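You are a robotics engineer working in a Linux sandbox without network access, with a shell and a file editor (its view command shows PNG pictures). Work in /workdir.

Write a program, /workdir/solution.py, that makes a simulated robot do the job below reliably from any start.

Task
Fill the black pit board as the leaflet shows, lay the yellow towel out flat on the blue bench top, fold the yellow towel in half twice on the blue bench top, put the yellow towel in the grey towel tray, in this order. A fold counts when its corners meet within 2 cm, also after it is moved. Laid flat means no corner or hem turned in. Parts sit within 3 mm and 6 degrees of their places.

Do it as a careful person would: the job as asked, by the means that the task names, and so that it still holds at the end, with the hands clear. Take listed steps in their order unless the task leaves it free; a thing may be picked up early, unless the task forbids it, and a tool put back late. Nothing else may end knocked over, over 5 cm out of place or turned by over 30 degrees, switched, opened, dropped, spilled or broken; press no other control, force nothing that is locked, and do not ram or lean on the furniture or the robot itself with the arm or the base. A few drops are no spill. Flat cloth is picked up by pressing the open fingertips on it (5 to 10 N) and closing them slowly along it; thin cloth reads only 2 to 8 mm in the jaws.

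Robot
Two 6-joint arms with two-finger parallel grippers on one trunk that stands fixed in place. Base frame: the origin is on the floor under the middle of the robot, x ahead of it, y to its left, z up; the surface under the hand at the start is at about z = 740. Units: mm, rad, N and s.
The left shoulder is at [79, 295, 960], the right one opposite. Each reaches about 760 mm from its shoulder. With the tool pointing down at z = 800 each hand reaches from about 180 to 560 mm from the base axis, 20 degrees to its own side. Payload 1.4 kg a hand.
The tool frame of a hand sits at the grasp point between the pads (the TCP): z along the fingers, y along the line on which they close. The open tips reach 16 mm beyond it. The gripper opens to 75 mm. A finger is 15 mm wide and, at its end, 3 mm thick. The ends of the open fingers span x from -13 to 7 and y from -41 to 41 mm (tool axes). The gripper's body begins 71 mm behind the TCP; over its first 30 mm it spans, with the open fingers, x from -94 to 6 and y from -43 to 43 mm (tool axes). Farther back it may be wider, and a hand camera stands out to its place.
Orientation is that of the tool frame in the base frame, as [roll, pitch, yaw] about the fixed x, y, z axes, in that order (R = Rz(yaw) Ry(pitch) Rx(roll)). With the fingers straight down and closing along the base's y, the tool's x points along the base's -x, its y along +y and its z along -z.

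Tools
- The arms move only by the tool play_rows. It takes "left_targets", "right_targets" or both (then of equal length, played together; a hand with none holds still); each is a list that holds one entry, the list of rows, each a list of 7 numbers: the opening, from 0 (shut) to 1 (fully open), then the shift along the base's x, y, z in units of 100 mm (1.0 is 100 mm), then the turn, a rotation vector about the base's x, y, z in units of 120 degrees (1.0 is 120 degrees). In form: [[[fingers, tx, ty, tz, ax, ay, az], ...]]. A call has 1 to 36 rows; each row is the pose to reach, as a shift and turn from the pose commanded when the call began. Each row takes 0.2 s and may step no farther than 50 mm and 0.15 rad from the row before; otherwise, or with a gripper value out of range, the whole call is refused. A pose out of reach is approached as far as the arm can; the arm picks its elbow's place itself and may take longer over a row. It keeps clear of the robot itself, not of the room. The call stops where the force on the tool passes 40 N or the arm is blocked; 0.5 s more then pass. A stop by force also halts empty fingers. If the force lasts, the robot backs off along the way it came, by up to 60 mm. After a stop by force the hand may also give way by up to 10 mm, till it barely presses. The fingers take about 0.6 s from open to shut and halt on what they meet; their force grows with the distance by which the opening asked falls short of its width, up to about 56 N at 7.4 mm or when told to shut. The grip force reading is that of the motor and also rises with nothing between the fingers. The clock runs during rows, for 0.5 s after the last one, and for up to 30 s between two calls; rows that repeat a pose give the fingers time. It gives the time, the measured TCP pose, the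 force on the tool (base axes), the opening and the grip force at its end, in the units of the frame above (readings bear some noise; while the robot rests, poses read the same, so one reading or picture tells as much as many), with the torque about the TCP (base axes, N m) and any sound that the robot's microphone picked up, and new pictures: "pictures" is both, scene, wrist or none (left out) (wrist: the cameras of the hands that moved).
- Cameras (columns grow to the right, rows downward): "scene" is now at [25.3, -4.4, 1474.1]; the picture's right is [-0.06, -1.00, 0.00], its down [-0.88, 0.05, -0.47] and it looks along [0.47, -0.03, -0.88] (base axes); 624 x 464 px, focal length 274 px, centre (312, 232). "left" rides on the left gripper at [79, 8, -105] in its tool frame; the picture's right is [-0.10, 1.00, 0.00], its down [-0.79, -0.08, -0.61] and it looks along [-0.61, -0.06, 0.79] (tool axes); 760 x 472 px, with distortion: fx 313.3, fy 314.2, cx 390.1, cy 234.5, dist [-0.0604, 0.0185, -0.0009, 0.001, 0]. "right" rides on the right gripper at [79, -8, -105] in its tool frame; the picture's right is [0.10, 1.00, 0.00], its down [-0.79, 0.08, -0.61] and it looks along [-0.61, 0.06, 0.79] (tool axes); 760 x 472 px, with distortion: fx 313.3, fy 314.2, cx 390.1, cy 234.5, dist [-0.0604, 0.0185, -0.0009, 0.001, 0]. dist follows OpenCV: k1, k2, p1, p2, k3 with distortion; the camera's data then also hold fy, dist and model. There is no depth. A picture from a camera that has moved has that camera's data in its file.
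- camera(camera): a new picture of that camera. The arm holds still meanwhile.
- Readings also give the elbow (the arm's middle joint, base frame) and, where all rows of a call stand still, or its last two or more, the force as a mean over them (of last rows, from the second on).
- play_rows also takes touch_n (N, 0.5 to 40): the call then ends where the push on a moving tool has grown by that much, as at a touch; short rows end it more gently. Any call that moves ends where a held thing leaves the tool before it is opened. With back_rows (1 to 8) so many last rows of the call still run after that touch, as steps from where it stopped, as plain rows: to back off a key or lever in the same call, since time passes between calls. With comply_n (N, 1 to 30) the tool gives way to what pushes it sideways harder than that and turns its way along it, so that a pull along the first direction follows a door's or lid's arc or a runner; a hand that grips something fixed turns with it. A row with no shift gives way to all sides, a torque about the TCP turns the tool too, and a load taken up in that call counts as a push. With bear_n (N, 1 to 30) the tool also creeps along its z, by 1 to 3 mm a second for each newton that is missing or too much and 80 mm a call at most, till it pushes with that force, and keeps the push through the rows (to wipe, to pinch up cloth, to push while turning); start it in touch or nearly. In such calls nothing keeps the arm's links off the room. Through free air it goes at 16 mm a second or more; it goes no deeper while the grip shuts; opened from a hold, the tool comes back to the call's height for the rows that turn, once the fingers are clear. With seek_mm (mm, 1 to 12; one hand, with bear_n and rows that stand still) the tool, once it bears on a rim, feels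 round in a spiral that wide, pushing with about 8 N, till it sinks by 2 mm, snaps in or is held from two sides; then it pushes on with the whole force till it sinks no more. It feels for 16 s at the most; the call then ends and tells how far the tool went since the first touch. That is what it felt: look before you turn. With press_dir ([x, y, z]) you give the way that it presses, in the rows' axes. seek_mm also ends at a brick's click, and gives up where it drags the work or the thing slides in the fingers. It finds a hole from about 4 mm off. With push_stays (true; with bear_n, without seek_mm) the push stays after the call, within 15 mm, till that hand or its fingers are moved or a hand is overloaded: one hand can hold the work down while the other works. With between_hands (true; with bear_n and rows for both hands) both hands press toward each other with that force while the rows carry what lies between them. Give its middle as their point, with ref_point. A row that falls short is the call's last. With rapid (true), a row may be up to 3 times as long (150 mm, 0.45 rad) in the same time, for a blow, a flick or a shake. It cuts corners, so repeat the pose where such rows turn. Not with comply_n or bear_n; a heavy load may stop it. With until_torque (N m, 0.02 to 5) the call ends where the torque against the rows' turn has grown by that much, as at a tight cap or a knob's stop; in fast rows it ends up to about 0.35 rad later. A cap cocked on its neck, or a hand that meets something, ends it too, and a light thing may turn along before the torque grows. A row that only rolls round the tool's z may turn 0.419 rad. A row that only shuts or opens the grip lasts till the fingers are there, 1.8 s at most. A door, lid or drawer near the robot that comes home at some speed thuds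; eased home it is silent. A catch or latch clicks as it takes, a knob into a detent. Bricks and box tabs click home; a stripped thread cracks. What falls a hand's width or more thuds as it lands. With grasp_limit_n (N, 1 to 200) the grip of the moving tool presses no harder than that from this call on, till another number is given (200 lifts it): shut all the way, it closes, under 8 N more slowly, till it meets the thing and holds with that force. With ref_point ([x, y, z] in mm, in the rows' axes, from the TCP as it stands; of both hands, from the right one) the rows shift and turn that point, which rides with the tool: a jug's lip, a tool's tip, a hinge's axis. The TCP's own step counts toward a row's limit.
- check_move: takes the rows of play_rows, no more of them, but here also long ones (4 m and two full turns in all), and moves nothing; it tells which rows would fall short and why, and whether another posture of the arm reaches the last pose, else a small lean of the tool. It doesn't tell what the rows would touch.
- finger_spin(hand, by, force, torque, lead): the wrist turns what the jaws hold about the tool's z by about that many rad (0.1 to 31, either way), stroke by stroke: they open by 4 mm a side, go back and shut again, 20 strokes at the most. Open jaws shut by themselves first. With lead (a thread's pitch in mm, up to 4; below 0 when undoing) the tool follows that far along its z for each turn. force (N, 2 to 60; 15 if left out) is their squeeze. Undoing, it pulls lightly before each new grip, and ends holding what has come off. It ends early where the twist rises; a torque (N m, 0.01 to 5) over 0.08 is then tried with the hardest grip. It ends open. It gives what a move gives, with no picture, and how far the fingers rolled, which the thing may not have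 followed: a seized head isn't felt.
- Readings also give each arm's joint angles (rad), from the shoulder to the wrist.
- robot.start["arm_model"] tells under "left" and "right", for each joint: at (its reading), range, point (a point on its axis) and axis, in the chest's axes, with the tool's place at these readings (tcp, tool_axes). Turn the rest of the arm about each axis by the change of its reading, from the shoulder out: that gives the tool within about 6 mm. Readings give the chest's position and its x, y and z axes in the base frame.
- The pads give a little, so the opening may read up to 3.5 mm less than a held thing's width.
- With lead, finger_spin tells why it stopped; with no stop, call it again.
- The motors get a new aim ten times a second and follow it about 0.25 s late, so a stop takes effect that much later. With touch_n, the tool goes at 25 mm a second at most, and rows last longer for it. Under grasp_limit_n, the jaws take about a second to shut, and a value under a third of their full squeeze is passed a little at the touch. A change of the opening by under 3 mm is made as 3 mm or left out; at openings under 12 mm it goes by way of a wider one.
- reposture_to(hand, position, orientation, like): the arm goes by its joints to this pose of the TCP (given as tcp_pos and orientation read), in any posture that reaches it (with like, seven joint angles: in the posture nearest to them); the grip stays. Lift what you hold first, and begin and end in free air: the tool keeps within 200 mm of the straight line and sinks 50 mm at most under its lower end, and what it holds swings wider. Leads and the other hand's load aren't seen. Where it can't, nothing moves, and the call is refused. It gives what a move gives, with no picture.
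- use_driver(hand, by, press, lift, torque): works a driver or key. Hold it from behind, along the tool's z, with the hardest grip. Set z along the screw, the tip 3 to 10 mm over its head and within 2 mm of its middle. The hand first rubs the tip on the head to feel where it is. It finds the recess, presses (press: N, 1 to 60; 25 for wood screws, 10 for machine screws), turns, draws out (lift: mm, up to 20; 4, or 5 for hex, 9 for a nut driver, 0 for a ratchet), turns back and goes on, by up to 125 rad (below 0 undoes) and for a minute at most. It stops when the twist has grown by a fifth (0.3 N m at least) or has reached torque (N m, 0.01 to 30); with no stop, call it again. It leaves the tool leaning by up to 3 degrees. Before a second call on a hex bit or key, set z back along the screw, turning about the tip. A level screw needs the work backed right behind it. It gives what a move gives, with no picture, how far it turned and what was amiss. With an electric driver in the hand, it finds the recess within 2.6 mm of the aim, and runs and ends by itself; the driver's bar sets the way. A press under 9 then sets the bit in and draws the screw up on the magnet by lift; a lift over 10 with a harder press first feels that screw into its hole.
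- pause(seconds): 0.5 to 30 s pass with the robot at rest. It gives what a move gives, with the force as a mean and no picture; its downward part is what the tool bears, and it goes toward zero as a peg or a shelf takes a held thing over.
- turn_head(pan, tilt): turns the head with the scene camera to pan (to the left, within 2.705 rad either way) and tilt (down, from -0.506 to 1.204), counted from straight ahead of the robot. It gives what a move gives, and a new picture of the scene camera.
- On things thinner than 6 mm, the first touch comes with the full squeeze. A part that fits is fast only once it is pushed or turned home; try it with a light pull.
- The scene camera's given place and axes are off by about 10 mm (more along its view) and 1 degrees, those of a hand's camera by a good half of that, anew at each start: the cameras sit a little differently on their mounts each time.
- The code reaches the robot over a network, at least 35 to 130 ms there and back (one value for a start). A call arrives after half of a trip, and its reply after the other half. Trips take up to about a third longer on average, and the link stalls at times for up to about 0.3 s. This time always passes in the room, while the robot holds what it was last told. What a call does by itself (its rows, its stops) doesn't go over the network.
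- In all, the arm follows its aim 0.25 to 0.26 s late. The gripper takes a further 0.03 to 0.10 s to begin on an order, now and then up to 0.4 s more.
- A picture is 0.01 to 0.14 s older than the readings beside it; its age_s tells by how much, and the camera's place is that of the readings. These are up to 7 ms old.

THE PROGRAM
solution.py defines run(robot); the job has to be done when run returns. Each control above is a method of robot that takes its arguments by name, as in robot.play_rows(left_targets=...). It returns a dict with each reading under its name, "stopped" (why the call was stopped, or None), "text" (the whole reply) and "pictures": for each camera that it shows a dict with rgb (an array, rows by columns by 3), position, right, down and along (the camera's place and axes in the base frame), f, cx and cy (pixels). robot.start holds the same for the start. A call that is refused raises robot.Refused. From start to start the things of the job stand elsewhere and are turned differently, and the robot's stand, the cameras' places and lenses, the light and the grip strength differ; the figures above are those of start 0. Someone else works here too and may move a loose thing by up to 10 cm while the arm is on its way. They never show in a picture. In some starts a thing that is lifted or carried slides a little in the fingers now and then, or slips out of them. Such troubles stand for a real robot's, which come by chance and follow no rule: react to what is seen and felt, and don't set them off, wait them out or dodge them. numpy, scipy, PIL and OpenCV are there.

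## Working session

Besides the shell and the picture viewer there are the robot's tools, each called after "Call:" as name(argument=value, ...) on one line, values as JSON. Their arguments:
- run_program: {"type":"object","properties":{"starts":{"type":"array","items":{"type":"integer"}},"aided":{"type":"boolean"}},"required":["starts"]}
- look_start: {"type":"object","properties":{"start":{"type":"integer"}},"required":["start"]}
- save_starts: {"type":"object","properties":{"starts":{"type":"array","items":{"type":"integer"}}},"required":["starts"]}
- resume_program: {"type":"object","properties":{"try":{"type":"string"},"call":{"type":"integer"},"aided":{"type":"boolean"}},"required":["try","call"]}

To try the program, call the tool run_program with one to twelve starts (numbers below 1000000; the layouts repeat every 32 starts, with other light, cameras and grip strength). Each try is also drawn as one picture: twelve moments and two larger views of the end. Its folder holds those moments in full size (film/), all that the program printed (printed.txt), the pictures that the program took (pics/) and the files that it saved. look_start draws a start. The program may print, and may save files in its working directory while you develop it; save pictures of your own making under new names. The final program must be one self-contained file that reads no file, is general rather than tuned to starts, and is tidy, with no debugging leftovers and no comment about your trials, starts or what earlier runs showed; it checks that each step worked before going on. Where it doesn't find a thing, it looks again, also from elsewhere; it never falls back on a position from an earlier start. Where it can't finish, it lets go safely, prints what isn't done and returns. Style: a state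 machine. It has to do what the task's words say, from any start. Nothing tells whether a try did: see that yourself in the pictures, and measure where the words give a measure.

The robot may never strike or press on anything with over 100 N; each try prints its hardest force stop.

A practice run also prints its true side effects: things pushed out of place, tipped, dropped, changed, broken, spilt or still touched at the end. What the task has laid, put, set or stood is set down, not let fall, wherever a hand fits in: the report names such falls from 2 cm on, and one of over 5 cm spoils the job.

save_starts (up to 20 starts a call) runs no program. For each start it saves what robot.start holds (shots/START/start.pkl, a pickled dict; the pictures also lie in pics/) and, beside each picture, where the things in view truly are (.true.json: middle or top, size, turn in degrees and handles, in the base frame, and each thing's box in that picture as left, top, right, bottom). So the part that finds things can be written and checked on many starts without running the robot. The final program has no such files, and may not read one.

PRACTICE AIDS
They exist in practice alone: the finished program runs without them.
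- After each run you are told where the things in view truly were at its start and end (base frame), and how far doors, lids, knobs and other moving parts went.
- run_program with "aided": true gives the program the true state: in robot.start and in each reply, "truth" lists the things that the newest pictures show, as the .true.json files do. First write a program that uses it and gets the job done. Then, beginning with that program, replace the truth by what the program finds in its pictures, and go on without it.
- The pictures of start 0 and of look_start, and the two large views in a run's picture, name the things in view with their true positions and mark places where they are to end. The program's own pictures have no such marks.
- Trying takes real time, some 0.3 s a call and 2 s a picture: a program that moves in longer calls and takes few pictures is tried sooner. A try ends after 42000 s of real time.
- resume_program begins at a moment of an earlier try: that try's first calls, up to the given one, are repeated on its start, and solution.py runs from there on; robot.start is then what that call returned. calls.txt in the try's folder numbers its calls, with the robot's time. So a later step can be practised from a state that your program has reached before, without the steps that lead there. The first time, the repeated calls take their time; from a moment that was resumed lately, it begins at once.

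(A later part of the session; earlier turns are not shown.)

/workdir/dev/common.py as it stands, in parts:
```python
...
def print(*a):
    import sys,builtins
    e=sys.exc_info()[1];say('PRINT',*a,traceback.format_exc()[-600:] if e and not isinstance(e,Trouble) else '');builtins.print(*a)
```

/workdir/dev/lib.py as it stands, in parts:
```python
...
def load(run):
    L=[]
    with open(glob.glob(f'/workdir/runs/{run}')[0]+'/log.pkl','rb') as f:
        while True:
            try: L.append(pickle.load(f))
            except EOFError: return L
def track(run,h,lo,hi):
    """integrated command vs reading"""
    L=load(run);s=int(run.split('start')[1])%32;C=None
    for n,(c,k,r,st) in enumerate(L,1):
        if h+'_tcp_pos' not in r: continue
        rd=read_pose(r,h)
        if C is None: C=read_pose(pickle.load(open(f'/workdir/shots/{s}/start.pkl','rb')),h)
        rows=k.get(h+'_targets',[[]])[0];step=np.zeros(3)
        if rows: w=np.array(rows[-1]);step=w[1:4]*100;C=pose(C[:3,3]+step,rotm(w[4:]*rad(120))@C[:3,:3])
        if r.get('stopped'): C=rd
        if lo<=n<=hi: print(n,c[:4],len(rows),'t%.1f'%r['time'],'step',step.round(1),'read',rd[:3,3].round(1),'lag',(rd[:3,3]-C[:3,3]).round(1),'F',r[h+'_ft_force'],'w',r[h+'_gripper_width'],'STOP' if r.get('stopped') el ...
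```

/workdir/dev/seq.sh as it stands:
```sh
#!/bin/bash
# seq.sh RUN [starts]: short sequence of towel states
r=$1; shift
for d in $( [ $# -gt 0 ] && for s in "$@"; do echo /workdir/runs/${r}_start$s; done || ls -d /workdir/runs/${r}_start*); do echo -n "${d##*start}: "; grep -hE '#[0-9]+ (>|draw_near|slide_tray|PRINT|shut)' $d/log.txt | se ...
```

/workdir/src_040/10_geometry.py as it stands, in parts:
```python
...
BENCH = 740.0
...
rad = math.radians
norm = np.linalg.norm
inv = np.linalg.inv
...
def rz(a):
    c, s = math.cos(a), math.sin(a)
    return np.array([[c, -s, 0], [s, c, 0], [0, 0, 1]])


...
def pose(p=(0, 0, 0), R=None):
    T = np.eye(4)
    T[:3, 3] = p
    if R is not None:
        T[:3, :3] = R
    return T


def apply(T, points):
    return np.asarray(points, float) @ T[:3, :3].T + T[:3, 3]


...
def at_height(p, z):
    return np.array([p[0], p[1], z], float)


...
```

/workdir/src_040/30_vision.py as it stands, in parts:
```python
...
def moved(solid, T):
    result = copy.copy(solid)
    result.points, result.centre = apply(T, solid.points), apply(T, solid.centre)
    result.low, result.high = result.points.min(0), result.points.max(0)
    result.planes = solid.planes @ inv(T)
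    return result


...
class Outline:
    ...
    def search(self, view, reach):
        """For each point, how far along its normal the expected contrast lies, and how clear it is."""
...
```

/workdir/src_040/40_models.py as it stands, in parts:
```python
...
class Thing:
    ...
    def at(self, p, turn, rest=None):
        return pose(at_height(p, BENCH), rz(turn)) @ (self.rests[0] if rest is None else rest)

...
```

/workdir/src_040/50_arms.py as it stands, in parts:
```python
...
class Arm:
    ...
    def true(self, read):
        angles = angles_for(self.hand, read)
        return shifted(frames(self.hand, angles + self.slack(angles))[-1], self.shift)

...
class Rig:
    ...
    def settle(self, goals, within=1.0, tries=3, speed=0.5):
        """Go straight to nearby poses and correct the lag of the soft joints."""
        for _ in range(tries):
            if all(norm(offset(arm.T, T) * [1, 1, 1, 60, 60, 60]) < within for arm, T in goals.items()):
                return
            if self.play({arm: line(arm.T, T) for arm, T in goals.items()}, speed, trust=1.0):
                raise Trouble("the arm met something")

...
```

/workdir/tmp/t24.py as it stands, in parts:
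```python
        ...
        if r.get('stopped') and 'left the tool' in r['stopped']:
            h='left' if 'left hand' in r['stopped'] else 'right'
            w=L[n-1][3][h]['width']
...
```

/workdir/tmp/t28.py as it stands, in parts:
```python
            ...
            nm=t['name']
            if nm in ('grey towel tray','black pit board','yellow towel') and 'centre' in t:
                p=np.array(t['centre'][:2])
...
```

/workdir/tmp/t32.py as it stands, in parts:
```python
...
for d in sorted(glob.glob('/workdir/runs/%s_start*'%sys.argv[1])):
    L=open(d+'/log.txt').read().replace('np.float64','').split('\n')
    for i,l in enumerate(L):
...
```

```bash
cd /workdir; grep -H "Setback\|Not done" runs/0{38,39,40}_*/log.txt | sed 's/\/log.txt:.*#/ #/; s/runs\///; s/PRINT Setback: //' | cut -c1-110 | grep -v "a pinch has" | awk '{k=$1; $1=""; if (k!=p) printf "\n%s:", k; printf "%s", $0; p=k}' | cut -c1-600
```

```text
038_start354: #141 the arm was stopped on its way. #179 the socket does not keep still. #217 the socket does not keep still. #253 the socket does not keep still. #289 the socket does not keep still. #325 the socket does not keep still. #359 the socket does not keep still. #397 the socket does not keep still. #431 the socket does not keep still. #433 PRINT Not done: the socket is not on the board; the valve tool is not on the board; the pain
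038_start356: #204 the paint marker is not in the jaws. #305 a part is not in its place. #312 the pressure tester cannot be taken where it lies. #323 the pressure tester cannot be taken where it lies. #334 the pressure tester cannot be taken where it lies. #345 the pressure tester cannot be taken where it lies. #352 the pressure tester cannot be taken where it lies. #363 the pressure tester cannot be taken where it lies. #374 the pressure tester cannot be taken where it lies. #376 PRINT Not done: the pressure tester is not on the board; the towel is not folded twice; the
038_start361: #51 the arm was stopped on its way. #64 the arm was stopped on its way. #238 the board does not keep still. #287 the board does not keep still. #335 the board does not keep still. #384 the board does not keep still. #434 the board does not keep still. #482 the board does not keep still. #530 the board does not keep still. #538 PRINT Not done: the valve tool is not on the board; the paint marker is not on the board; th
038_start372: #413 PRINT Not done: the towel is not folded twice; the towel is not in the tray, or the tray is
038_start378: #7 the pit board is not to be seen.
038_start379: #13 the board was not seen well enough to calibrate the arm. #27 the board was not seen well enough to calibrate the arm. #41 the board was not seen well enough to calibrate the arm. #49 the pit board is not to be seen. #63 the board was not seen well enough to calibrate the arm. #71 the leaflet is not to be seen. #85 the board was not seen well enough to calibrate the arm. #93 the pit board is not to be seen. #107 the board was not seen well enough to calibrate the arm. #109 PRINT Not done: the red wheel nut is not on the board; the red wheel nut is not on the board
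038_start382: #112 the arm was stopped on its way. #131 the blue wheel nut is not in the jaws. #150 the blue wheel nut is not in the jaws. #169 the blue wheel nut is not in the jaws. #210 the blue wheel nut is not in the jaws. #231 the blue wheel nut is not in the jaws. #252 the blue wheel nut is not in the jaws. #271 the blue wheel nut is not in the jaws. #290 the blue wheel nut is not in the jaws. #292 PRINT Not done: the blue wheel nut is not on the board; the socket is not on the board; the
039_start384: #513 PRINT Not done: the towel is not folded twice; the towel is not in the tray, or the tray is
039_start386: #50 the arm was stopped on its way. #185 the arm was stopped on its way. #490 PRINT Not done: the towel is not in the tray, or the tray is not back in its place.
039_start390: #186 the arm was stopped on its way. #618 PRINT Not done: the towel is not folded twice; the towel is not in the tray, or the tray is
039_start394: #197 the blue wheel nut cannot be taken where it lies.
039_start397: #175 a pose is out of reach. #374 the pressure tester did not go home. #468 the pressure tester did not go home. #711 PRINT Not done: the towel is not folded twice; the towel is not in the tray, or the tray is
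039_start400: #494 PRINT Not done: the towel is not in the tray, or the tray is not back in its place.
039_start401: #139 the blue wheel nut does not sit square in the jaws. #584 PRINT Not done: the towel is not folded twice; the towel is not in the tray, or the tray is
039_start404: #534 PRINT Not done: the towel is not folded twice; the towel is not in the tray, or the tray is
039_start411: #125 the arm met something. #651 PRINT Not done: the towel is not folded twice; the towel is not in the tray, or the tray is
040_start419: #254 the arm was stopped on its way.
040_start420: #285 the pressure tester is not in the jaws.
040_start421: #54 the red wheel nut is not in the jaws. #126 the arm was stopped on its way. #563 the towel is not where it was seen. #569 the towel is not where it was seen. #575 the towel is not where it was seen. #581 the towel is not where it was seen. #587 the towel is not where it was seen. #593 the towel is not where it was seen. #599 the towel is not where it was seen. #601 PRINT Not done: the towel is not folded twice; the towel is not in the tray, or the tray is
040_start430: #502 PRINT Not done: the towel is not in the tray, or the tray is not back in its place.
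040_start436: #133 the arm met something. #185 the towel is not where it was seen. #237 the towel is not where it was seen. #289 PRINT Not done: the blue wheel nut is not on the board; the socket is not on the board; the
040_start438: #21 there is no clear way for the arm.
040_start442: #254 the socket did not go home.
```

```bash
cd /workdir; for s in 419 420 424 425 427 430 435 438 442 445; do echo $s; grep -E ">(fold_again|stow|put_tray_back|give_up)" runs/040_start$s/log.txt | sed 's/.*#[0-9]* //; s/area.*| open [0-9.]*//' | uniq | tail -3 | cut -c1-150; done
```

```text
419
>fold_again  pairs [304,213,4]+[13,6,4] [314,-83,3]+[-2,12,6]
>stow  at [298,206,3] rel [[9,7,4],[13,6,21],[7,1,26]] GAP 27 flat 14
>put_tray_back  at [443,-196,7] rel [[3,11,4],[5,3,19],[4,-4,22]] GAP 23 flat 15
420
>fold_again  pairs [284,209,3]+[9,5,5] [311,-87,3]+[-10,10,2]
>stow  at [283,199,3] rel [[7,6,4],[4,16,18],[6,1,22]] GAP 24 flat 16
>put_tray_back  at [500,-286,7] rel [[8,4,4],[6,6,17],[2,-7,22]] GAP 23 flat 14
424
>fold_again  pairs [305,60,7]+[11,7,5] [384,-226,3]+[-11,8,4]
>stow  at [300,49,4] rel [[10,8,5],[7,6,15],[11,1,20]] GAP 23 flat 13
>put_tray_back  at [459,-293,8] rel [[9,12,7],[6,1,15],[11,-4,20]] GAP 23 flat 16
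425
>fold_again  pairs [321,257,3]+[12,6,5] [310,-39,3]+[-2,9,6]
>stow  at [315,249,3] rel [[10,7,5],[12,13,15],[7,1,21]] GAP 23 flat 18
>put_tray_back  at [547,-205,7] rel [[9,5,5],[5,5,15],[0,-7,23]] GAP 24 flat 15
427
>fold_again  pairs [322,60,6]+[13,4,5] [340,-237,3]+[-7,9,6]
>stow  at [320,51,5] rel [[12,5,4],[9,9,11],[6,-6,23]] GAP 25 flat 15
>put_tray_back  at [448,-330,8] rel [[9,8,5],[4,8,12],[5,-7,25]] GAP 26 flat 16
430
>stow  at [280,-94,6] rel [[8,6,4],[8,11,11],[4,-2,21]] GAP 21 flat 14
>put_tray_back  at [512,-289,9] rel [[7,4,4],[2,11,12],[-2,-4,21]] GAP 21 flat 16
>give_up  at [512,-289,9] rel [[7,4,4],[2,11,12],[-2,-4,21]] GAP 21 flat 16
435
>fold_again  pairs [307,146,4]+[8,6,11] [318,-150,3]+[-3,11,5]
>stow  at [307,142,3] rel [[8,6,6],[-4,0,16],[-2,-1,22]] GAP 22 flat 13
>put_tray_back  at [440,-192,8] rel [[5,6,6],[-6,-7,15],[-2,-11,22]] GAP 25 flat 18
438
>fold_again  pairs [313,77,7]+[15,6,4] [322,-219,3]+[-8,10,3]
>stow  at [314,70,4] rel [[15,6,5],[5,9,16],[8,-1,21]] GAP 22 flat 16
>put_tray_back  at [402,-175,7] rel [[12,5,6],[2,5,18],[4,-4,22]] GAP 23 flat 13
442
>fold_again  pairs [313,-148,5]+[18,7,5] [318,-444,3]+[-6,11,4]
>stow  at [308,-157,4] rel [[17,8,6],[12,-3,15],[17,-6,20]] GAP 27 flat 19
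>put_tray_back  at [357,-427,8] rel [[15,13,7],[7,-4,15],[12,-9,20]] GAP 26 flat 22
445
>fold_again  pairs [318,-31,7]+[12,8,4] [353,-326,3]+[-8,11,4]
>stow  at [316,-38,4] rel [[11,9,6],[12,8,12],[10,0,20]] GAP 22 flat 14
>put_tray_back  at [477,-341,8] rel [[13,6,6],[12,2,15],[10,-7,21]] GAP 24 flat 14
```

```bash
cd /workdir; grep -vE "sight_seat|lower |displacement" runs/040_start421/log.txt | sed 's/np.float64//g; s/array//g' | cut -c1-260 | tail -42 | head -30
```

```text
2751 654.3 #526 lifted [(3.7, [339, 33, 28]), (3.7, [426, -194, 28])] [[511, -11, 3], [335, 52, 25], [425, -214, 24], [644, -80, 5]]
2819 659.8 #530 carry ([('l', [669, 88, 301], ([-6.,  1., -1.]), 3.7), ('r', [670, -167, 300], ([-5.,  2., -3.]), 3.6)], '[[683, 103, 29], [664, 104, 293], [667, -178, 295], [667, -184, 33]]')
2885 665.5 #532 carry ([('l', [334, 87, 17], ([ 9., -3.,  7.]), 3.7), ('r', [334, -166, 16], ([8., 3., 8.]), 3.6)], '[[613, 102, 5], [343, 103, 19], [337, -186, 17], [604, -193, 4]]')
2885 665.5 #532 letgo [('l', [343, 83, 24], 3.7), ('r', [344, -163, 24], 3.6)] [[613, 102, 5], [343, 103, 19], [337, -186, 17], [604, -193, 4]]
2923 672.8 #536 >fold area 0.994 sides [294 296 296 295] flaw 6 q01 [[320,108],[311,-186]] | open 1.00 [[613,102,5],[318,109,3],[311,-186,3],[604,-193,4]]
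2925 672.8 #536 see_corners ([[319.0, 108.0], [311.0, -186.0]], 'guess', [[320.0, 108.0], [311.0, -186.0]])
3001 691.5 #544   stop: stopped in row 7 (right hand): the held thing left the tool; the commanded pose is now the measured one
3018 692.9 #545 shut HEM [('l', [350, 86], '-92/15/9', '-92/15/27', 'miss', [-1, 0, 0], [-5, -2, -4], 4.2), ('r', [342, -166], '88/15/-9', '88/15/-27', 'miss', [1, 2, -2], [-8, 1, -2], 3.7)] was [[613, 102, 5], [318, 109, 3], [311, -186, 3], [604, -193, 4]]
3034 694.3 #546 lifted [(4.2, [349, 82, 29]), (3.7, [340, -163, 35])] [[606, 94, 5], [348, 102, 28], [333, -178, 32], [580, -201, 5]]
3089 698.8 #550 carry ([('l', [277, 209, 299], ([-2., -2.,  0.]), 4.1), ('r', [269, -44, 299], ([1., 2., 1.]), 3.6)], '[[298, 233, 29], [272, 223, 297], [268, -54, 297], [271, -58, 29]]')
3126 702.0 #552 carry ([('l', [447, 204, 139], ([-1.,  2.,  2.]), 4.1), ('r', [439, -49, 139], ([-3., -1.,  2.]), 3.6)], '[[284, 239, -3], [444, 222, 140], [433, -62, 139], [276, -55, -19]]')
3128 702.0 #553 see_corners ([[299.0, 237.0], [297.0, -59.0]], 'guess', [[323.0, 229.0], [315.0, -67.0]])
3167 705.4 #555 carry ([('l', [332, 221, 17], ([ 2., -0.,  1.]), 4.1), ('r', [318, -32, 17], ([3., 2., 1.]), 3.6)], '[[277, 240, -15], [333, 239, 17], [318, -50, 14], [278, -54, -19]]')
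3177 706.3 #556 letgo [('l', [332, 220, 17], 4.1), ('r', [319, -30, 18], 3.6)] [[277, 240, -15], [331, 239, 15], [316, -51, 13], [279, -54, -19]]
3228 713.8 #560 >lay_out area 0.456 sides [302 130 303 135] flaw 5 q01 [[298,245],[298,-57]] | open 0.54 pairs [276,240,-14]+[29,1,24] [277,-54,-20]+[16,2,29]
3252 722.5 #563 pinch TROUBLE the towel is not where it was seen
3252 722.5 #563 PRINT Setback: the towel is not where it was seen. 
3255 723.6 #564 recover 
3267 727.5 #566 >lay_out area 0.457 sides [302 130 303 135] flaw 6 q01 [[298,245],[298,-57]] | open 0.54 pairs [276,240,-14]+[29,1,24] [277,-54,-20]+[16,2,29]
3292 736.3 #569 pinch TROUBLE the towel is not where it was seen
3292 736.3 #569 PRINT Setback: the towel is not where it was seen. 
3295 737.5 #570 recover 
3308 741.6 #572 >lay_out area 0.456 sides [302 129 302 135] flaw 6 q01 [[298,245],[298,-57]] | open 0.54 pairs [276,240,-14]+[29,1,24] [277,-54,-20]+[16,2,29]
3332 750.2 #575 pinch TROUBLE the towel is not where it was seen
3332 750.2 #575 PRINT Setback: the towel is not where it was seen. 
3335 751.4 #576 recover 
3347 755.5 #578 >lay_out area 0.456 sides [302 130 303 135] flaw 6 q01 [[298,245],[298,-57]] | open 0.54 pairs [276,240,-14]+[29,1,24] [277,-54,-20]+[16,2,29]
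3374 765.0 #581 pinch TROUBLE the towel is not where it was seen
3374 765.0 #581 PRINT Setback: the towel is not where it was seen. 
3377 766.3 #582 recover 
```

```bash
cd /workdir; cat > tmp/t40.py <<'E'
import re,sys,glob,numpy as np,ast
np.set_printoptions(precision=0,suppress=True,linewidth=200)
def clean(l): return re.sub(r'np\.float64|array','',l)
rows=[]
for d in sorted(glob.glob('runs/%s_start*'%sys.argv[1])):
    L=[clean(l) for l in open(d+'/log.txt')]
    for i,l in enumerate(L):
        if '>fold_again' in l and 'letgo' in L[i-1] and 'see_corners' in L[i-3]:
            seen=np.array(ast.literal_eval(L[i-3].split('see_corners ')[1])[0])
            carry=ast.literal_eval(L[i-2].split('carry ')[1])
            lg=L[i-1].split('letgo ')[1]; k=lg.index(')] ')+2
            tips=np.array([t[1] for t in ast.literal_eval(lg[:k])]); goal=np.array([t[1] for t in carry[0]])
            rest=lg[k+1:].strip()
            def pairs(s):
                if s.startswith('pairs'):
                    P=[[ast.literal_eval(x) for x in p.split(']+[')[0:1] and [p.split(']+[')[0]+']','['+p.split(']+[')[1]]] for p in re.findall(r'\[[^\]]*\]\+\[[^\]]*\]',s)]
                    return np.array([[a,np.add(a,b)] for a,b in P])
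                c=np.array(ast.literal_eval(s)); c=c[np.argsort(-c[:,1])]
                return np.array([sorted(c[:2].tolist(),key=lambda p:p[2]),sorted(c[2:].tolist(),key=lambda p:p[2])])
            P0=pairs(rest); P1=pairs(l[l.index('pairs'):])
            left=(seen[0]-seen[1])/np.linalg.norm(seen[0]-seen[1]); R=np.array([[left[1],-left[0]],left])
            out=[]
            for h in (0,1):
                r=lambda v:(R@v[:2])
                out.append(np.r_[r(seen[h]-P0[h,0,:2]),r(tips[h]-goal[h]),(tips[h]-goal[h])[2],r(P0[h,1]-tips[h]),r(P1[h,1]-P0[h,1]),r(P1[h,0]-P0[h,0]),r(P1[h,1]-P1[h,0])])
            rows.append(out)
            print(d[-3:],'L',out[0],'R',out[1])
a=np.array(rows);np.set_printoptions(precision=1)
print('seen-true(2) settle(3) corner-tips(2) spring(2) lower moved(2) result(2)')
for h in (0,1): print('mean',a[:,h].mean(0));print('sd  ',a[:,h].std(0))
E
python tmp/t40.py 040
```

```text
419 L [  1.  -1.   0.   1.  -1.  -1.  18. -20.   3.   0.   0.  13.   6.] R [  0.   2.   0.   0.   1.   1. -11. -22.  -7.   0.   0.  -2.  12.]
420 L [  0.   1.   1.  -0.   0.  -2.  16. -24.   2.   0.   0.   9.   4.] R [ -3.   2.   0.   1.   0.  -2. -21. -25.   2.   0.   0.  -9.  11.]
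424 L [  1.   2.  -0.  -1.   0.   0.  21. -24.  -0.  -2.   0.  12.   4.] R [ -3.   3.  -1.   0.  -1.  -3. -19. -24.   1.   0.   0.  -9.  10.]
425 L [  1.   0.  -1.  -0.  -1.   2.  19. -23.   2.   1.   0.  12.   6.] R [ -3.  -0.   0.   0.   0.  -0. -19. -23.   1.  -4.  -0.  -2.   9.]
427 L [ -1.  -1.   1.  -0.   0.   2.  19. -24.   1.  -2.   0.  13.   3.] R [ -4.   1.   0.   0.   0.  -5. -19. -20.  -0.  -1.   0.  -7.   9.]
430 L [  1.  -0.   1.  -0.   0.   4.  19. -29.   1.  -1.   1.   9.   5.] R [ -2.   3.  -1.   0.  -1.   2.  -6. -26.   0.   0.   0.  -6.  11.]
435 L [  0.   0.  -1.   0.   0.  -4.  22. -20.  -1.   0.   0.   8.   6.] R [ -6.   3.   0.   0.   0.  -2. -14. -19.  -4.  -4.   1.  -3.  11.]
438 L [ -1.   1.  -1.   0.  -1.   3.  21. -23.   0.  -3.   0.  15.   6.] R [ -3.   0.  -1.  -1.   0.  -1. -19. -24.   2.   0.   0.  -8.  10.]
442 L [  2.   0.  -0.   1.  -1.   2.  19. -27.   2.  -8.   1.  18.   7.] R [  1.  -1.   0.   0.   0.  -3.  -6. -23.   3.   2.  -1.  -6.  11.]
445 L [  1.   1.  -1.   1.  -1.   2.  19. -24.   3.  -1.   0.  13.   7.] R [ -3.   0.  -1.   0.  -1.  -3.  -3. -23.   0.  -2.   0.  -7.  12.]
seen-true(2) settle(3) corner-tips(2) spring(2) lower moved(2) result(2)
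mean [  0.6   0.3  -0.1   0.2  -0.5   0.8  19.3 -23.8   1.3  -1.6   0.3  12.3   5.4]
sd   [1.  0.8 0.8 0.6 0.5 2.4 1.6 2.6 1.3 2.4 0.4 2.8 1.2]
mean [ -2.6   1.4  -0.4   0.   -0.2  -1.7 -13.6 -22.9  -0.2  -0.9   0.   -5.7  10.7]
sd   [1.9 1.4 0.5 0.4 0.6 1.9 6.4 2.  3.  1.8 0.5 2.6 0.9]
```

```bash
cd /workdir; cat > tmp/t41.py <<'E'
import re,sys,glob,numpy as np,ast,itertools
np.set_printoptions(precision=0,suppress=True,linewidth=200)
A=[]
for d in sorted(sum((glob.glob('runs/%s_start*'%r) for r in sys.argv[1:]),[])):
    L=[l for l in open(d+'/log.txt') if re.search('>(stow|put_tray_back|fold_again)',l)]
    out=[]
    for key in ('>stow','>put_tray_back'):
        ls=[l for l in L if key in l and ' rel ' in l]
        if not ls: break
        l=ls[-1] if key=='>stow' else ls[0]
        q=np.array(ast.literal_eval(l.split('q01 ')[1].split(' |')[0]),float);at=np.array(ast.literal_eval(l.split(' at ')[1].split(' rel')[0]));rel=np.array(ast.literal_eval(l.split(' rel ')[1].split(' GAP')[0]))
        left=(q[0]-q[1])/np.linalg.norm(q[0]-q[1]);ahead=np.array([left[1],-left[0]]);mid=q.mean(0)+77*ahead
        v=at[:2]-mid;sx,sy=np.sign(v@ahead),np.sign(v@left)
        # rotate so that the corner is near-left
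        for k in range(4):
            if v@ahead<0 and v@left>0: break
            ahead,left=left,-ahead
        out.append(np.c_[rel[:,:2]@ahead,rel[:,:2]@left].ravel())
    if len(out)==2: A.append(out);print(d[-3:],out[0],out[1],out[1]-out[0])
A=np.array(A);np.set_printoptions(precision=1)
for n,X in (('bench',A[:,0]),('tray',A[:,1]),('diff',A[:,1]-A[:,0])): print(n,X.mean(0),X.std(0))
for par in (0,1): pass
def gap(X):
    P=np.concatenate([np.zeros((len(X),1,2)),X.reshape(-1,3,2)],1);return np.linalg.norm(P[:,:,None]-P[:,None],axis=3).max((1,2))
rng=np.random.default_rng(0);C=np.cov(A[:,1].T);S=rng.multivariate_normal(A[:,1].mean(0),C*1.3,4000);B=rng.multivariate_normal(A[:,0].mean(0),np.cov(A[:,0].T)*1.3,4000)
print('now',(gap(S)>20).mean(),(gap(B)>20).mean(),gap(S).mean())
res=[]
for b,s,gx,gy in itertools.product(range(-6,2),range(-4,3),range(-6,3),range(-3,6)):
    d=np.array([b+s,s,gx+b-s,gy-s,gx,gy]);res.append(((gap(S+d)>19).mean()+(gap(B+d)>19).mean(),gap(S+d).mean(),b,s,gx,gy))
for r in sorted(res)[:8]: print(np.round(r,3).tolist())
E
python tmp/t41.py 040
```

```text
419 [ 9.  7. 13.  5.  7.  1.] [ 8.  8.  6. -0.  1. -5.] [-1.  1. -7. -5. -6. -6.]
420 [ 7.  5.  5. 16.  6.  1.] [ 6.  6.  4.  7.  4. -6.] [-1.  1. -1. -8. -2. -7.]
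424 [12.  5.  8.  4. 11. -2.] [12.  8.  6. -1.  9. -7.] [ 1.  4. -2. -5. -2. -5.]
425 [10.  7. 12. 13.  7.  1.] [ 9.  5.  5.  5.  0. -7.] [-1. -2. -7. -8. -7. -8.]
427 [12.  4.  9.  9.  6. -6.] [11.  4.  7.  6.  2. -8.] [-1. -0. -3. -3. -4. -2.]
430 [ 8.  6.  8. 11.  4. -2.] [ 8.  2.  4. 10. -3. -4.] [-1. -3. -4. -0. -7. -1.]
435 [ 8.  6. -4.  0. -2. -1.] [  6.   5.  -7.  -6.  -4. -11.] [ -2.  -1.  -3.  -6.  -2. -10.]
438 [15.  6.  5.  9.  8. -1.] [12.  6.  2.  5.  4. -4.] [-3. -0. -3. -4. -4. -3.]
442 [17.  7. 12. -4. 17. -7.] [ 17.  11.   6.  -5.  11. -10.] [-1.  4. -5. -1. -6. -4.]
445 [12.  8. 13.  7. 10. -1.] [12.  7. 12.  3. 11. -6.] [ 1. -1. -1. -4.  1. -5.]
bench [11.1  6.1  8.2  6.9  7.3 -1.8] [3.  1.  4.9 5.6 4.6 2.6]
tray [10.1  6.3  4.4  2.5  3.6 -6.9] [3.1 2.3 4.6 5.1 4.9 2.3]
diff [-1.   0.2 -3.8 -4.4 -3.7 -5. ] [1.1 2.1 2.1 2.5 2.4 2.5]
now 0.15125 0.14825 16.8857849859065
[0.232, 15.085, -6.0, -1.0, -3.0, 1.0]
[0.236, 15.096, -5.0, -1.0, -3.0, 1.0]
[0.236, 14.943, -6.0, -1.0, -2.0, 1.0]
[0.237, 14.575, -6.0, -1.0, -2.0, 2.0]
[0.237, 14.989, -6.0, 0.0, -2.0, 2.0]
[0.238, 14.799, -6.0, 0.0, -1.0, 2.0]
[0.239, 14.931, -5.0, -1.0, -2.0, 1.0]
[0.239, 14.99, -5.0, 0.0, -2.0, 2.0]
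```

```bash
cd /workdir; for s in 419 420 424 425 427 430 435 438 442 445; do echo "== $s"; grep -B1 -A4 "shut END" runs/040_start$s/log.txt | sed 's/np.float64//g; s/array//g; s/.*#[0-9]* //; s/, /,/g; s/area.*flaw//' | grep -v "^displ" | tail -5 | grep -v "^carry" | cut -c1-190; done
```

```text
== 419
shut END [('l',[391,-48],'2/25/9','2/25/-55','miss',[0,0,0],[1,-5,-4],6.5)] was pairs [304,213,4]+[13,6,4] [314,-83,3]+[-2,12,6]
lifted [(6.5,[391,-48,23])] pairs [305,205,3]+[13,7,5] [330,-88,12]+[-6,9,6]
letgo [('l',[383,184,23],6.0)] at [302,205,3] rel [[10,7,4],[15,5,23],[17,-30,53]] GAP 63 flat 38
>stow  9 q01 [[299,214],[306,66]] | open 0.27 at [298,206,3] rel [[9,7,4],[13,6,21],[7,1,26]] GAP 27 flat 14
== 420
shut END [('l',[384,-48],'4/25/9','4/25/-55','miss',[0,0,-1],[3,-7,-4],7.6)] was pairs [284,209,3]+[9,5,5] [311,-87,3]+[-10,10,2]
lifted [(7.0,[382,-47,21])] pairs [286,200,3]+[9,5,5] [324,-90,3]+[-20,9,21]
letgo [('l',[366,184,23],5.0)] at [285,200,3] rel [[7,5,4],[7,13,25],[10,-16,42]] GAP 46 flat 29
>stow  11 q01 [[283,221],[295,59]] | open 0.27 at [283,199,3] rel [[7,6,4],[4,16,18],[6,1,22]] GAP 24 flat 16
== 424
shut END [('r',[448,-177],'14/35/9','14/35/-45','miss',[2,-1,1],[4,-2,-1],8.5)] was pairs [305,60,7]+[11,7,5] [384,-226,3]+[-10,8,3]
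lifted [(8.5,[446,-180,25])] pairs [308,52,7]+[11,8,5] [392,-228,3]+[-16,5,17]
letgo [('r',[392,47,25],8.8)] at [305,52,4] rel [[10,8,7],[10,7,17],[23,-25,46]] GAP 57 flat 35
>stow  9 q01 [[300,55],[343,-89]] | open 0.27 at [300,49,4] rel [[10,8,5],[7,6,15],[11,1,20]] GAP 23 flat 13
== 425
shut END [('l',[390,-12],'-3/25/9','-3/25/-55','miss',[1,0,2],[2,-7,-2],8.5)] was pairs [321,257,3]+[12,6,5] [310,-39,3]+[-2,9,6]
lifted [(8.1,[387,-9,21])] pairs [321,248,3]+[12,5,5] [324,-44,3]+[-10,15,31]
letgo [('l',[400,222,23],8.3)] at [319,249,3] rel [[11,5,5],[15,11,19],[12,-43,46]] GAP 64 flat 54
>stow  15 q01 [[317,267],[313,102]] | open 0.27 at [315,249,3] rel [[10,7,5],[12,13,15],[7,1,21]] GAP 23 flat 18
== 427
shut END [('r',[414,-204],'2/35/9','2/35/-35','miss',[0,0,0],[3,-2,-2],5.0)] was pairs [322,60,6]+[13,4,5] [340,-237,3]+[-7,9,5]
lifted [(5.0,[411,-206,27])] pairs [323,52,5]+[12,5,6] [359,-239,3]+[-18,4,15]
letgo [('r',[405,28,26],4.6)] at [323,53,5] rel [[13,5,5],[14,9,16],[24,-37,53]] GAP 69 flat 47
>stow  11 q01 [[320,61],[327,-96]] | open 0.27 at [320,51,5] rel [[12,5,4],[9,9,11],[6,-6,23]] GAP 25 flat 15
== 430
shut END [('r',[373,-346],'2/15/9','2/15/-45','miss',[0,1,-1],[2,-4,-4],8.7)] was pairs [281,-84,5]+[9,5,5] [297,-382,3]+[-6,11,5]
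lifted [(5.5,[370,-346,30])] pairs [281,-92,5]+[9,6,5] [307,-385,17]+[-9,22,38]
letgo [('r',[363,-116,25],5.2)] at [281,-92,6] rel [[9,6,5],[16,12,18],[12,-45,40]] GAP 62 flat 57
>stow  12 q01 [[281,-83],[286,-243]] | open 0.28 at [280,-94,6] rel [[8,6,4],[8,11,11],[4,-2,21]] GAP 21 flat 14
== 435
shut END [('l',[395,-116],'2/35/9','2/35/-45','miss',[0,0,3],[1,-7,0],8.2)] was pairs [307,146,4]+[8,6,11] [318,-150,3]+[-3,11,5]
lifted [(7.7,[397,-115,26])] pairs [307,140,4]+[8,5,11] [331,-152,10]+[-13,14,21]
letgo [('l',[384,116,22],7.6)] at [307,140,4] rel [[9,6,11],[-1,1,18],[8,-41,45]] GAP 61 flat 47
>stow  7 q01 [[307,149],[309,0]] | open 0.27 at [307,142,3] rel [[8,6,6],[-4,0,16],[-2,-1,22]] GAP 22 flat 13
== 438
shut END [('r',[396,-189],'0/42/9','0/42/-35','miss',[0,0,-1],[4,2,-4],6.7)] was pairs [313,77,7]+[15,6,4] [322,-219,3]+[-8,10,3]
lifted [(6.4,[393,-189,23])] pairs [316,72,7]+[14,5,4] [335,-220,3]+[-17,18,38]
letgo [('r',[395,44,27],6.4)] at [315,72,6] rel [[15,5,6],[16,-54,31],[10,-1,34]] GAP 64 flat 59
>stow  11 q01 [[316,83],[313,-77]] | open 0.27 at [314,70,4] rel [[15,6,5],[5,9,16],[8,-1,21]] GAP 22 flat 16
== 442
shut END [('r',[396,-416],'-1/25/9','-1/25/-55','miss',[0,-1,-1],[3,-5,-3],8.5)] was pairs [313,-148,5]+[18,7,5] [318,-444,3]+[-6,11,4]
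lifted [(8.5,[393,-415,29])] pairs [314,-156,5]+[18,7,5] [325,-444,29]+[-13,9,2]
letgo [('r',[398,-186,24],7.1)] at [310,-157,5] rel [[17,8,6],[16,-2,14],[23,-7,22]] GAP 33 flat 24
>stow  9 q01 [[310,-151],[317,-307]] | open 0.27 at [308,-157,4] rel [[17,8,6],[12,-3,15],[17,-6,20]] GAP 27 flat 19
== 445
shut END [('r',[425,-288],'6/35/9','6/35/-55','miss',[1,0,2],[5,-3,0],5.1)] was pairs [318,-31,7]+[12,8,4] [353,-326,3]+[-7,11,4]
lifted [(5.1,[424,-288,28])] pairs [318,-38,7]+[13,8,4] [366,-326,4]+[-18,9,22]
letgo [('r',[402,-54,25],5.0)] at [317,-38,4] rel [[13,9,6],[15,4,20],[20,-32,44]] GAP 58 flat 42
>stow  10 q01 [[316,-31],[334,-185]] | open 0.27 at [316,-38,4] rel [[11,9,6],[12,8,12],[10,0,20]] GAP 22 flat 14
```

```bash
cd /workdir; dev/seq.sh 039 | sed 's/#[0-9]*//g' | cut -c1-330; echo; dev/seq.sh 040 | sed 's/#[0-9]*//g' | cut -c1-330
```

```text
384: >L 0.392 slide_tray >L 0.390 C >L 0.960 C >fold 0.994 H >L 0.520 C >L 0.526 C >L 0.509 C >L 0.510 C >L 0.528 C >L 0.536 C >L 0.540 C >give_up 0.566 [done: the towel is] 
385: >L 0.364 C draw_near >L 0.678 C draw_near >L 0.733 C draw_near >L 0.768 C >fold 0.992 H >F2 0.517 E >stow 0.270 S >IN 0.307 >IN 0.307 [board is filled,and the] 
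386: [the arm was stopped] [the arm was stopped] >L 0.345 slide_tray >L 0.344 C >fold 0.990 H >F2 0.518 E [pinch] >F2 0.508 E [pinch] >F2 0.507 E [pinch] >F2 0.513 E [pinch] >F2 0.511 E >stow 0.274 slide_tray >stow 0.274 S >IN 0.305 >give_up 0.305 [done: the towel is] 
390: [the arm was stopped] >L 0.353 C draw_near >L 0.619 C >L 0.881 C >L 0.884 C >L 0.819 C >L 0.776 C >L 0.758 C >L 0.735 C >L 0.714 C >L 0.692 C >L 0.684 C >give_up 0.669 [done: the towel is] 
391: >L 0.371 slide_tray >L 0.371 C >fold 0.977 H >F2 0.519 E >stow 0.265 slide_tray >stow 0.265 S >IN 0.280 >IN 0.280 [board is filled,and the] 
394: [the blue wheel nut] >L 0.410 slide_tray >L 0.410 C >L 0.980 C >fold 0.997 H >F2 0.520 E [pinch] >F2 0.506 E >stow 0.269 slide_tray >stow 0.268 S >IN 0.311 >IN 0.311 [board is filled,and the] 
397: [a pose is out] [the pressure tester did] [the pressure tester did] >L 0.386 slide_tray >L 0.452 C [pinch] >L 0.485 C draw_near >L 0.689 C >fold 0.992 H >F2 0.519 E [pinch] >F2 0.507 E [pinch] >F2 0.509 E [pinch] >F2 0.506 E [pinch] >F2 0.507 E [pinch] [done: the towel is] 
400: >L 0.313 C draw_near >L 0.600 C >fold 0.994 H >F2 0.517 C >F2 0.501 E [pinch] >F2 0.502 E [pinch] >F2 0.504 E [pinch] >F2 0.504 C >F2 0.491 E [pinch] >F2 0.493 E [pinch] >F2 0.499 E >give_up 0.274 [done: the towel is] 
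401: C [pinch] [the blue wheel nut] >L 0.360 slide_tray >L 0.360 C >fold 0.988 H >F2 0.516 C >F2 0.512 C >F2 0.505 C >F2 0.509 C >L 0.488 C >L 0.510 C >L 0.920 C >fold 0.995 H >give_up 0.460 [done: the towel is] 
404: >L 0.325 C >L 0.866 C >L 0.873 C >L 0.871 C >L 0.866 C >L 0.863 C >L 0.844 C >L 0.833 C >L 0.830 C >L 0.819 C >L 0.789 C >give_up 0.803 [done: the towel is] 
409: >L 0.407 slide_tray >L 0.405 C >fold 0.971 H >F2 0.517 E >stow 0.269 slide_tray >stow 0.269 S >IN 0.290 >IN 0.290 [board is filled,and the] 
411: [the arm met something.] C C C C C >L 0.374 C draw_near >L 0.601 C >L 0.688 C >L 0.930 C >L 0.930 C >L 0.916 C >L 0.908 C >L 0.892 C >L 0.864 C >L 0.830 C >L 0.821 C >give_up 0.819 [done: the towel is] 

419: [the arm was stopped] >L 0.437 slide_tray >L 0.436 C [pinch] >L 0.445 C >L 0.716 C >L 0.980 C >fold 0.989 H >F2 0.510 E >stow 0.265 slide_tray >stow 0.265 S >IN 0.291 >IN 0.291 [board is filled,and the] 
420: [the pressure tester is] >L 0.316 C draw_near >L 0.546 C >L 0.957 C [pinch] >L 0.966 C >fold 0.998 H >F2 0.517 E >stow 0.268 S >IN 0.294 >IN 0.294 [board is filled,and the] 
421: [the red wheel nut] [the arm was stopped] >L 0.366 C draw_near >L 0.641 C draw_near >L 0.666 C >fold 0.994 H >L 0.456 [the towel is not] >L 0.457 [the towel is not] >L 0.456 [the towel is not] >L 0.456 [the towel is not] >L 0.456 [the towel is not] >L 0.456 [the towel is not] >L 0.456 [the towel is not] [done: the towel is]
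424: >L 0.344 C >L 0.975 C >fold 0.993 H >F2 0.513 E >stow 0.264 S >IN 0.294 >IN 0.294 [board is filled,and the] 
425: >L 0.491 C draw_near >L 0.677 C [pinch] >L 0.687 C >fold 0.987 H >F2 0.523 E >stow 0.284 S >IN 0.299 >IN 0.300 [board is filled,and the] 
427: >L 0.348 C >L 0.706 C >L 0.668 C >L 0.920 C >fold 0.989 H >F2 0.515 E >stow 0.270 S >IN 0.302 >IN 0.302 [board is filled,and the] 
430: >L 0.333 slide_tray >L 0.333 C >L 0.690 C >L 0.438 C [pinch] >L 0.440 C draw_near >L 0.441 C >fold 0.984 H >F2 0.511 E >stow 0.266 slide_tray >stow 0.266 S >IN 0.294 >give_up 0.294 [done: the towel is] 
435: >L 0.385 slide_tray >L 0.386 C >L 0.865 C >L 0.776 C >fold 0.993 H >F2 0.515 E >stow 0.257 slide_tray >stow 0.257 S >IN 0.279 >IN 0.279 [board is filled,and the] 
436: [the arm met something.] C [the towel is not] C [the towel is not] C [done: the blue wheel] 
438: [there is no clear] >L 0.398 slide_tray >L 0.398 C >L 0.981 C >fold 1.000 H >F2 0.519 E >stow 0.272 slide_tray >stow 0.271 S >IN 0.287 >IN 0.287 [board is filled,and the] 
442: [the socket did not] >L 0.367 slide_tray >L 0.366 C >fold 0.987 H >F2 0.518 E >stow 0.269 slide_tray >stow 0.269 S >IN 0.304 >IN 0.303 [board is filled,and the] 
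445: >L 0.358 slide_tray >L 0.358 C >fold 0.984 H >F2 0.524 E >stow 0.274 slide_tray >stow 0.274 S >IN 0.319 >IN 0.319 [board is filled,and the] 
```

```bash
cd /workdir; cat dev/lib.py | head -40; cat src/40_models.py | sed -n 1,204p | grep -nE "^class |^def |^[A-Z_]+ =|    def " ; sed -n '/^class Thing/,/^def kit/p' src/40_models.py
```

```text
import glob, pickle, json, time, os, sys
for _f in sorted(glob.glob('/workdir/src/[0-9]*.py')):
    exec(compile(open(_f).read(), _f, 'exec'))
np.set_printoptions(precision=2, suppress=True, linewidth=170)
def given(pic): return pose(pic['position'], Rotation.from_matrix(np.array([pic['right'],pic['down'],pic['along']]).T).as_matrix())
def read_pose(d,h): return pose(d[h+'_tcp_pos'],Rotation.from_euler('xyz',d[h+'_orientation']).as_matrix())
def draw(view, fits, scale=2, crop=True):
    im=cv2.resize(view.rgb[...,::-1].astype(np.uint8),None,fx=scale,fy=scale,interpolation=cv2.INTER_CUBIC); allp=[]
    for f in fits:
        for v,o,uv,cl in f.edges:
            if v is not view: continue
            pr=v.project(apply(f.T,o.points)); ok=(abs(((pr-uv)*o.normal).sum(1))<1.2)&(cl>0); allp.append(pr)
            for p,k in zip(pr,ok): cv2.circle(im,tuple(np.round(((p+.5)*scale-.5)*4).astype(int).tolist()),4,(0,255,0) if k else (255,0,255),-1,cv2.LINE_AA,2)
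    if crop and allp and len(np.vstack(allp)):
        a=np.vstack(allp);lo=np.maximum((a.min(0)-15)*scale,0).astype(int);hi=((a.max(0)+15)*scale).astype(int);im=im[lo[1]:hi[1],lo[0]:hi[0]]
    return im[::-1,::-1].copy() if view.size[0]==760 else im
def sheet(ims,out,cols,w,h):
    rows=-(-len(ims)//cols);M=np.zeros((rows*h,cols*w,3),np.uint8)
    for k,i in enumerate(ims):
        s=min(w/i.shape[1],h/i.shape[0]);i=cv2.resize(i,(max(1,int(i.shape[1]*s)),max(1,int(i.shape[0]*s))),interpolation=cv2.INTER_AREA if s<1 else cv2.INTER_CUBIC)
        M[k//cols*h:k//cols*h+i.shape[0],k%cols*w:k%cols*w+i.shape[1]]=i
    cv2.imwrite(out,M)
def hull_dist(view,solid_pts,T,uv_flat):
    l=apply(inv(view.T)@T,solid_pts);f=l[:,:2]/l[:,2:]*view.focal[0]
    r=cv2.convexHull(f.astype(np.float32),returnPoints=False).ravel();a=f[r];n=unit(np.roll(a,-1,0)-a)[:,::-1]*[1,-1]
    return (uv_flat@n.T-(a*n).sum(1)).max(1)
def flat_of(view,uv):
    l=view.rays(uv)@view.T[:3,:3];return l[:,:2]/l[:,2:]*view.focal[0]
def finger_solids(w): return [Solid(p.points+[0,s*w/2,0],BLACK) for s in (1,-1) for p in FINGERS[s]]+PALM
def mount_of(h,pics):
    """camera pose in the tool frame from pictures of equal opening"""
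    V=[View(p,CAMERA_MOUNT[h]) for p,w in pics];S=finger_solids(pics[0][1])
    G=[pose(-CAMERA_MOUNT[h][:3,2]*d) for d in range(-30,36,5)]
    T0=max((slide(v,S,G,50,behind=ANY_BACKDROP)[0] for v in V[:3]),key=lambda a:a[0])[1]
    f=Fit(V,S,pose(T0[:3,3]),[8,8,10,.3,.3,.3],prior=np.eye(4),reaches=(12,8,5,3,2),behind=ANY_BACKDROP)
    return inv(f.T)@CAMERA_MOUNT[h],f
def load(run):
    L=[]
    with open(glob.glob(f'/workdir/runs/{run}')[0]+'/log.pkl','rb') as f:
        while True:
9:CAMERA_MOUNT = {
15:def finger_pieces(colour):
22:FINGER_MASKS = finger_pieces(None)
23:FINGERS = finger_pieces(BLACK)
24:PALM = [block((-94, 10), (-75, 75), (-90, -46))]
27:def gripper(T, width, fingers=FINGER_MASKS):
35:def board_solids():
47:def nut_solids(colour):
53:def socket_solids():
64:def marker_solids():
69:def valve_tool_solids():
74:def tester_solids():
82:def tray_solids():
83:    def slab(bottom, top):
89:def tray_walls():
94:def leaflet_solids():
100:BENCH_TOP = [block((-350, 350), (-650, 650), (-0.5, 0), BENCH_BLUE)]
101:WALLS = [block((350, 450), (-2000, 2000), (-700, 1500)), block((-1500, 450), (650, 750), (-700, 1500))]
102:TRAY_WALLS = tray_walls()
103:DECK = [block((-78, 161), (-426, 426), (867, 868), BLACK)]
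104:SHOULDERS = [block((-200, 95), (side * 230, side * 520), (869, 960)) for side in (1, -1)]
105:PLATFORM = [block((-300, 172), (-440, 440), (798, 870)), block((-300, 120), (-200, 200), (0, 798))]
106:HEAD_POLE = [block((-90, 60), (-60, 60), (860, 1520))]
109:class Thing:
116:    def __init__(self, name, solids, period=360, rests=(pose(),)):
122:    def rest(self, T):
127:    def supposed(self, T):
135:    def has_fallen(self):
138:    def at(self, p, turn, rest=None):
141:    def spot(self, T=None):
147:    def middle(self, T=None):
151:def tipped(solids, tilt):
157:class Ring(Thing):
162:    def __init__(self, name, solids, period, width, flange, side_tilt, pegs, peg_top):
170:    def girth(self, T):
175:class Pen(Thing):
180:    def __init__(self, name, solids, width, grips, tube):
188:    def girth(self, _):
192:def kit():
class Thing:
    """A rigid thing, and its pose once it has been seen.

    On the bench it has one of the poses `rests`, turned any way. In the first of them, which is the usual one, it
    looks the same after a turn by `period`.
    """

    def __init__(self, name, solids, period=360, rests=(pose(),)):
        self.name, self.solids, self.period, self.rests = name, solids, rad(period), rests
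        self.T = None
        points = apply(rests[0], np.vstack([solid.points for solid in solids]))
        self.radius, self.height = norm(points[:, :2], axis=1).max(), points[:, 2].max()

    def rest(self, T):
        """The resting pose that is most like T."""
        return min(self.rests, key=lambda rest: abs(rest[2, 2] - T[2, 2]))

    @contextlib.contextmanager
    def supposed(self, T):
        """Plan as if it had another pose."""
        actual, self.T = self.T, T
        try:
            yield
        finally:
            self.T = actual

    def has_fallen(self):
        return self.rest(self.T) is not self.rests[0]

    def at(self, p, turn, rest=None):
        return pose(at_height(p, BENCH), rz(turn)) @ (self.rests[0] if rest is None else rest)

    def spot(self, T=None):
        """Where it rests and how it is turned."""
        T = self.T if T is None else T
        foot = T @ inv(self.rest(T))
        return at_height(foot[:3, 3], BENCH), bearing(foot[:3, 0])

    def middle(self, T=None):
        return apply((self.T if T is None else T) @ inv(self.rests[0]), [0, 0, self.height / 2])


def tipped(solids, tilt):
    """The pose of a thing that has tipped over by so many degrees."""
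    points, turn = np.vstack([solid.points for solid in solids]), ry(rad(tilt))
    return pose([-turn[0, 2] * points[:, 2].max() / 2, 0, -(points @ turn[2]).min()], turn)


class Ring(Thing):
    """A nut or the socket: it goes over a peg and is held from above, clear of its flange."""

    leeway = 6  # how far above its seat it may be let go

    def __init__(self, name, solids, period, width, flange, side_tilt, pegs, peg_top):
        super().__init__(name, solids, period, (pose(), tipped(solids, 180), tipped(solids, side_tilt)))
        self.width, self.widest, self.flange = width, 2 * self.radius, flange
        self.depth, self.clear = peg_top - PLATE, 50
        self.seats, self.seat = [np.array([x, y, PLATE]) for x, y in pegs], None
        centres = rings([(self.radius - 10, 10), (width / 2 - 8, self.height - 10)], 8)
        self.balls = np.c_[centres, np.full(16, 10)]

    def girth(self, T):
        """Its width in jaws that take it where it rests at T."""
        return self.width if self.rest(T) is self.rests[0] else self.widest


class Pen(Thing):
    """A tool that stands in a tube; its z runs from its lower to its upper end, past two places to hold it."""

    leeway = 17

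    def __init__(self, name, solids, width, grips, tube):
        self.length = max(solid.high[2] for solid in solids)
        super().__init__(name, solids, 360, (pose([-self.length / 2, 0, width / 2], ry(rad(90))),))
        self.width, self.widest, self.grips = width, width + 3, grips
        self.depth, self.clear = TUBE_TOP - PLATE, self.length - grips[1] + 22
        self.seats, self.seat = [np.array([tube, 42, PLATE])], None
        self.balls = np.array([[0, 0, z, width / 2] for z in np.linspace(width / 2, self.length - 6, 12)])

    def girth(self, _):
        return self.width


def kit():
```

```bash
cd /workdir; cat > tmp/t42.py <<'E'
exec(open('dev/lib.py').read())
np.set_printoptions(precision=0,suppress=True)
for run,n in (('036_start328',70),('036_start337',43),('036_start340',129),('036_start350',46),('038_start354',141),('038_start361',51),('038_start361',64),('038_start382',112),('039_start386',50),('039_start386',185),('040_start419',254),('040_start420',285),('040_start421',126),('040_start436',133)):
    L=load(run); c,k,r,st=L[n-1]
    h='left' if 'left hand' in r['stopped'] else 'right'
    tr={}
    for e in L[:n]:
        for t in e[2].get('truth',[]):
            if 'centre' in t: tr.setdefault(t['name'],[]).append(t)
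    b=tr['black pit board'][-1];B=pose(at_height(b['centre'],BENCH),rz(rad(b['yaw'])))
    p=st[h]['T'][:3,3]; prev=L[n-2][3][h]['T'][:3,3]
    near={}
    for e in L[n:n+12]:
        for t in e[2].get('truth',[]):
            if 'centre' in t and any(w in t['name'] for w in('nut','socket','tool','marker','tester')) and all(norm(np.subtract(t['centre'],o['centre']))>12 for o in tr.get(t['name'],[])): near[t['name']]=t
    print(run[4:],h[0],'rows',len(k[h+'_targets'][0]),r['stopped'][11:18],'from',prev,'at',p,'board',apply(inv(B),p),[(t['name'][-8:],np.array(t['centre']),apply(inv(B),t['centre'])[:2],t['tilt']) for t in near.values()].__repr__().replace('array',''))
    del L
E
python tmp/t42.py
```

```text
start328 l rows 31 row 6 ( from [264. -45. 786.] at [315.  -3. 807.] board [293. -26.  67.] [('heel nut', ([280., -31., 769.]), ([333., -48.]), 1)]
start337 l rows 11 row 5 ( from [315. 237. 786.] at [370. 172. 841.] board [-133.   70.  101.] []
start340 l rows 17 row 15  from [583. 417. 802.] at [351.  82. 781.] board [280. 181.  41.] [('heel nut', ([476., 114., 750.]), ([152., 198.]), 0)]
start350 l rows 17 row 7 ( from [419. 632. 783.] at [480. 596. 809.] board [-155. -142.   69.] [('heel nut', ([452., 605., 765.]), ([-160., -171.]), 1)]
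start354 l rows 14 row 8 ( from [324. 414. 809.] at [441. 262. 877.] board [-156.    5.  137.] []
start361 l rows 11 row 4 ( from [343. 342. 787.] at [424. 367. 807.] board [ 89. -88.  67.] [('heel nut', ([334., 349., 771.]), ([ 152., -155.]), 1)]
start361 l rows 12 row 7 ( from [364. 350. 787.] at [530. 430. 831.] board [-20. -31.  91.] [('heel nut', ([428., 415., 769.]), ([  46., -110.]), 1)]
start382 l rows 14 row 5 ( from [315. 338. 786.] at [433. 363. 834.] board [  82. -152.   94.] []
start386 l rows 19 row 9 ( from [305. 132. 787.] at [391. 145. 850.] board [-63. -80. 110.] [('heel nut', ([317.,  -5., 768.]), ([  55., -199.]), 1)]
start386 r rows 31 row 11  from [ 257. -130.  780.] at [ 376. -171.  980.] board [ 231. -197.  240.] [('lve tool', ([ 375., -165.,  767.]), ([ 225., -196.]), 89)]
start419 r rows 33 row 6 ( from [ 352. -125.  780.] at [ 334. -130.  784.] board [524. -61.  44.] [('e tester', ([ 324., -150.,  767.]), ([546., -65.]), 89)]
start420 r rows 2 row 2 ( from [ 367. -301.  758.] at [ 365. -301.  781.] board [590. -89.  41.] [('e tester', ([ 355., -330.,  767.]), ([621., -92.]), 89)]
start421 l rows 19 row 8 ( from [421. 285. 785.] at [480. 310. 840.] board [ 76. 130. 100.] [('heel nut', ([623.,  82., 750.]), ([-177.,   38.]), 0)]
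start436 l rows 2 row 1 ( from [462. 370. 796.] at [463. 369. 795.] board [ 85. -41.  55.] []
```

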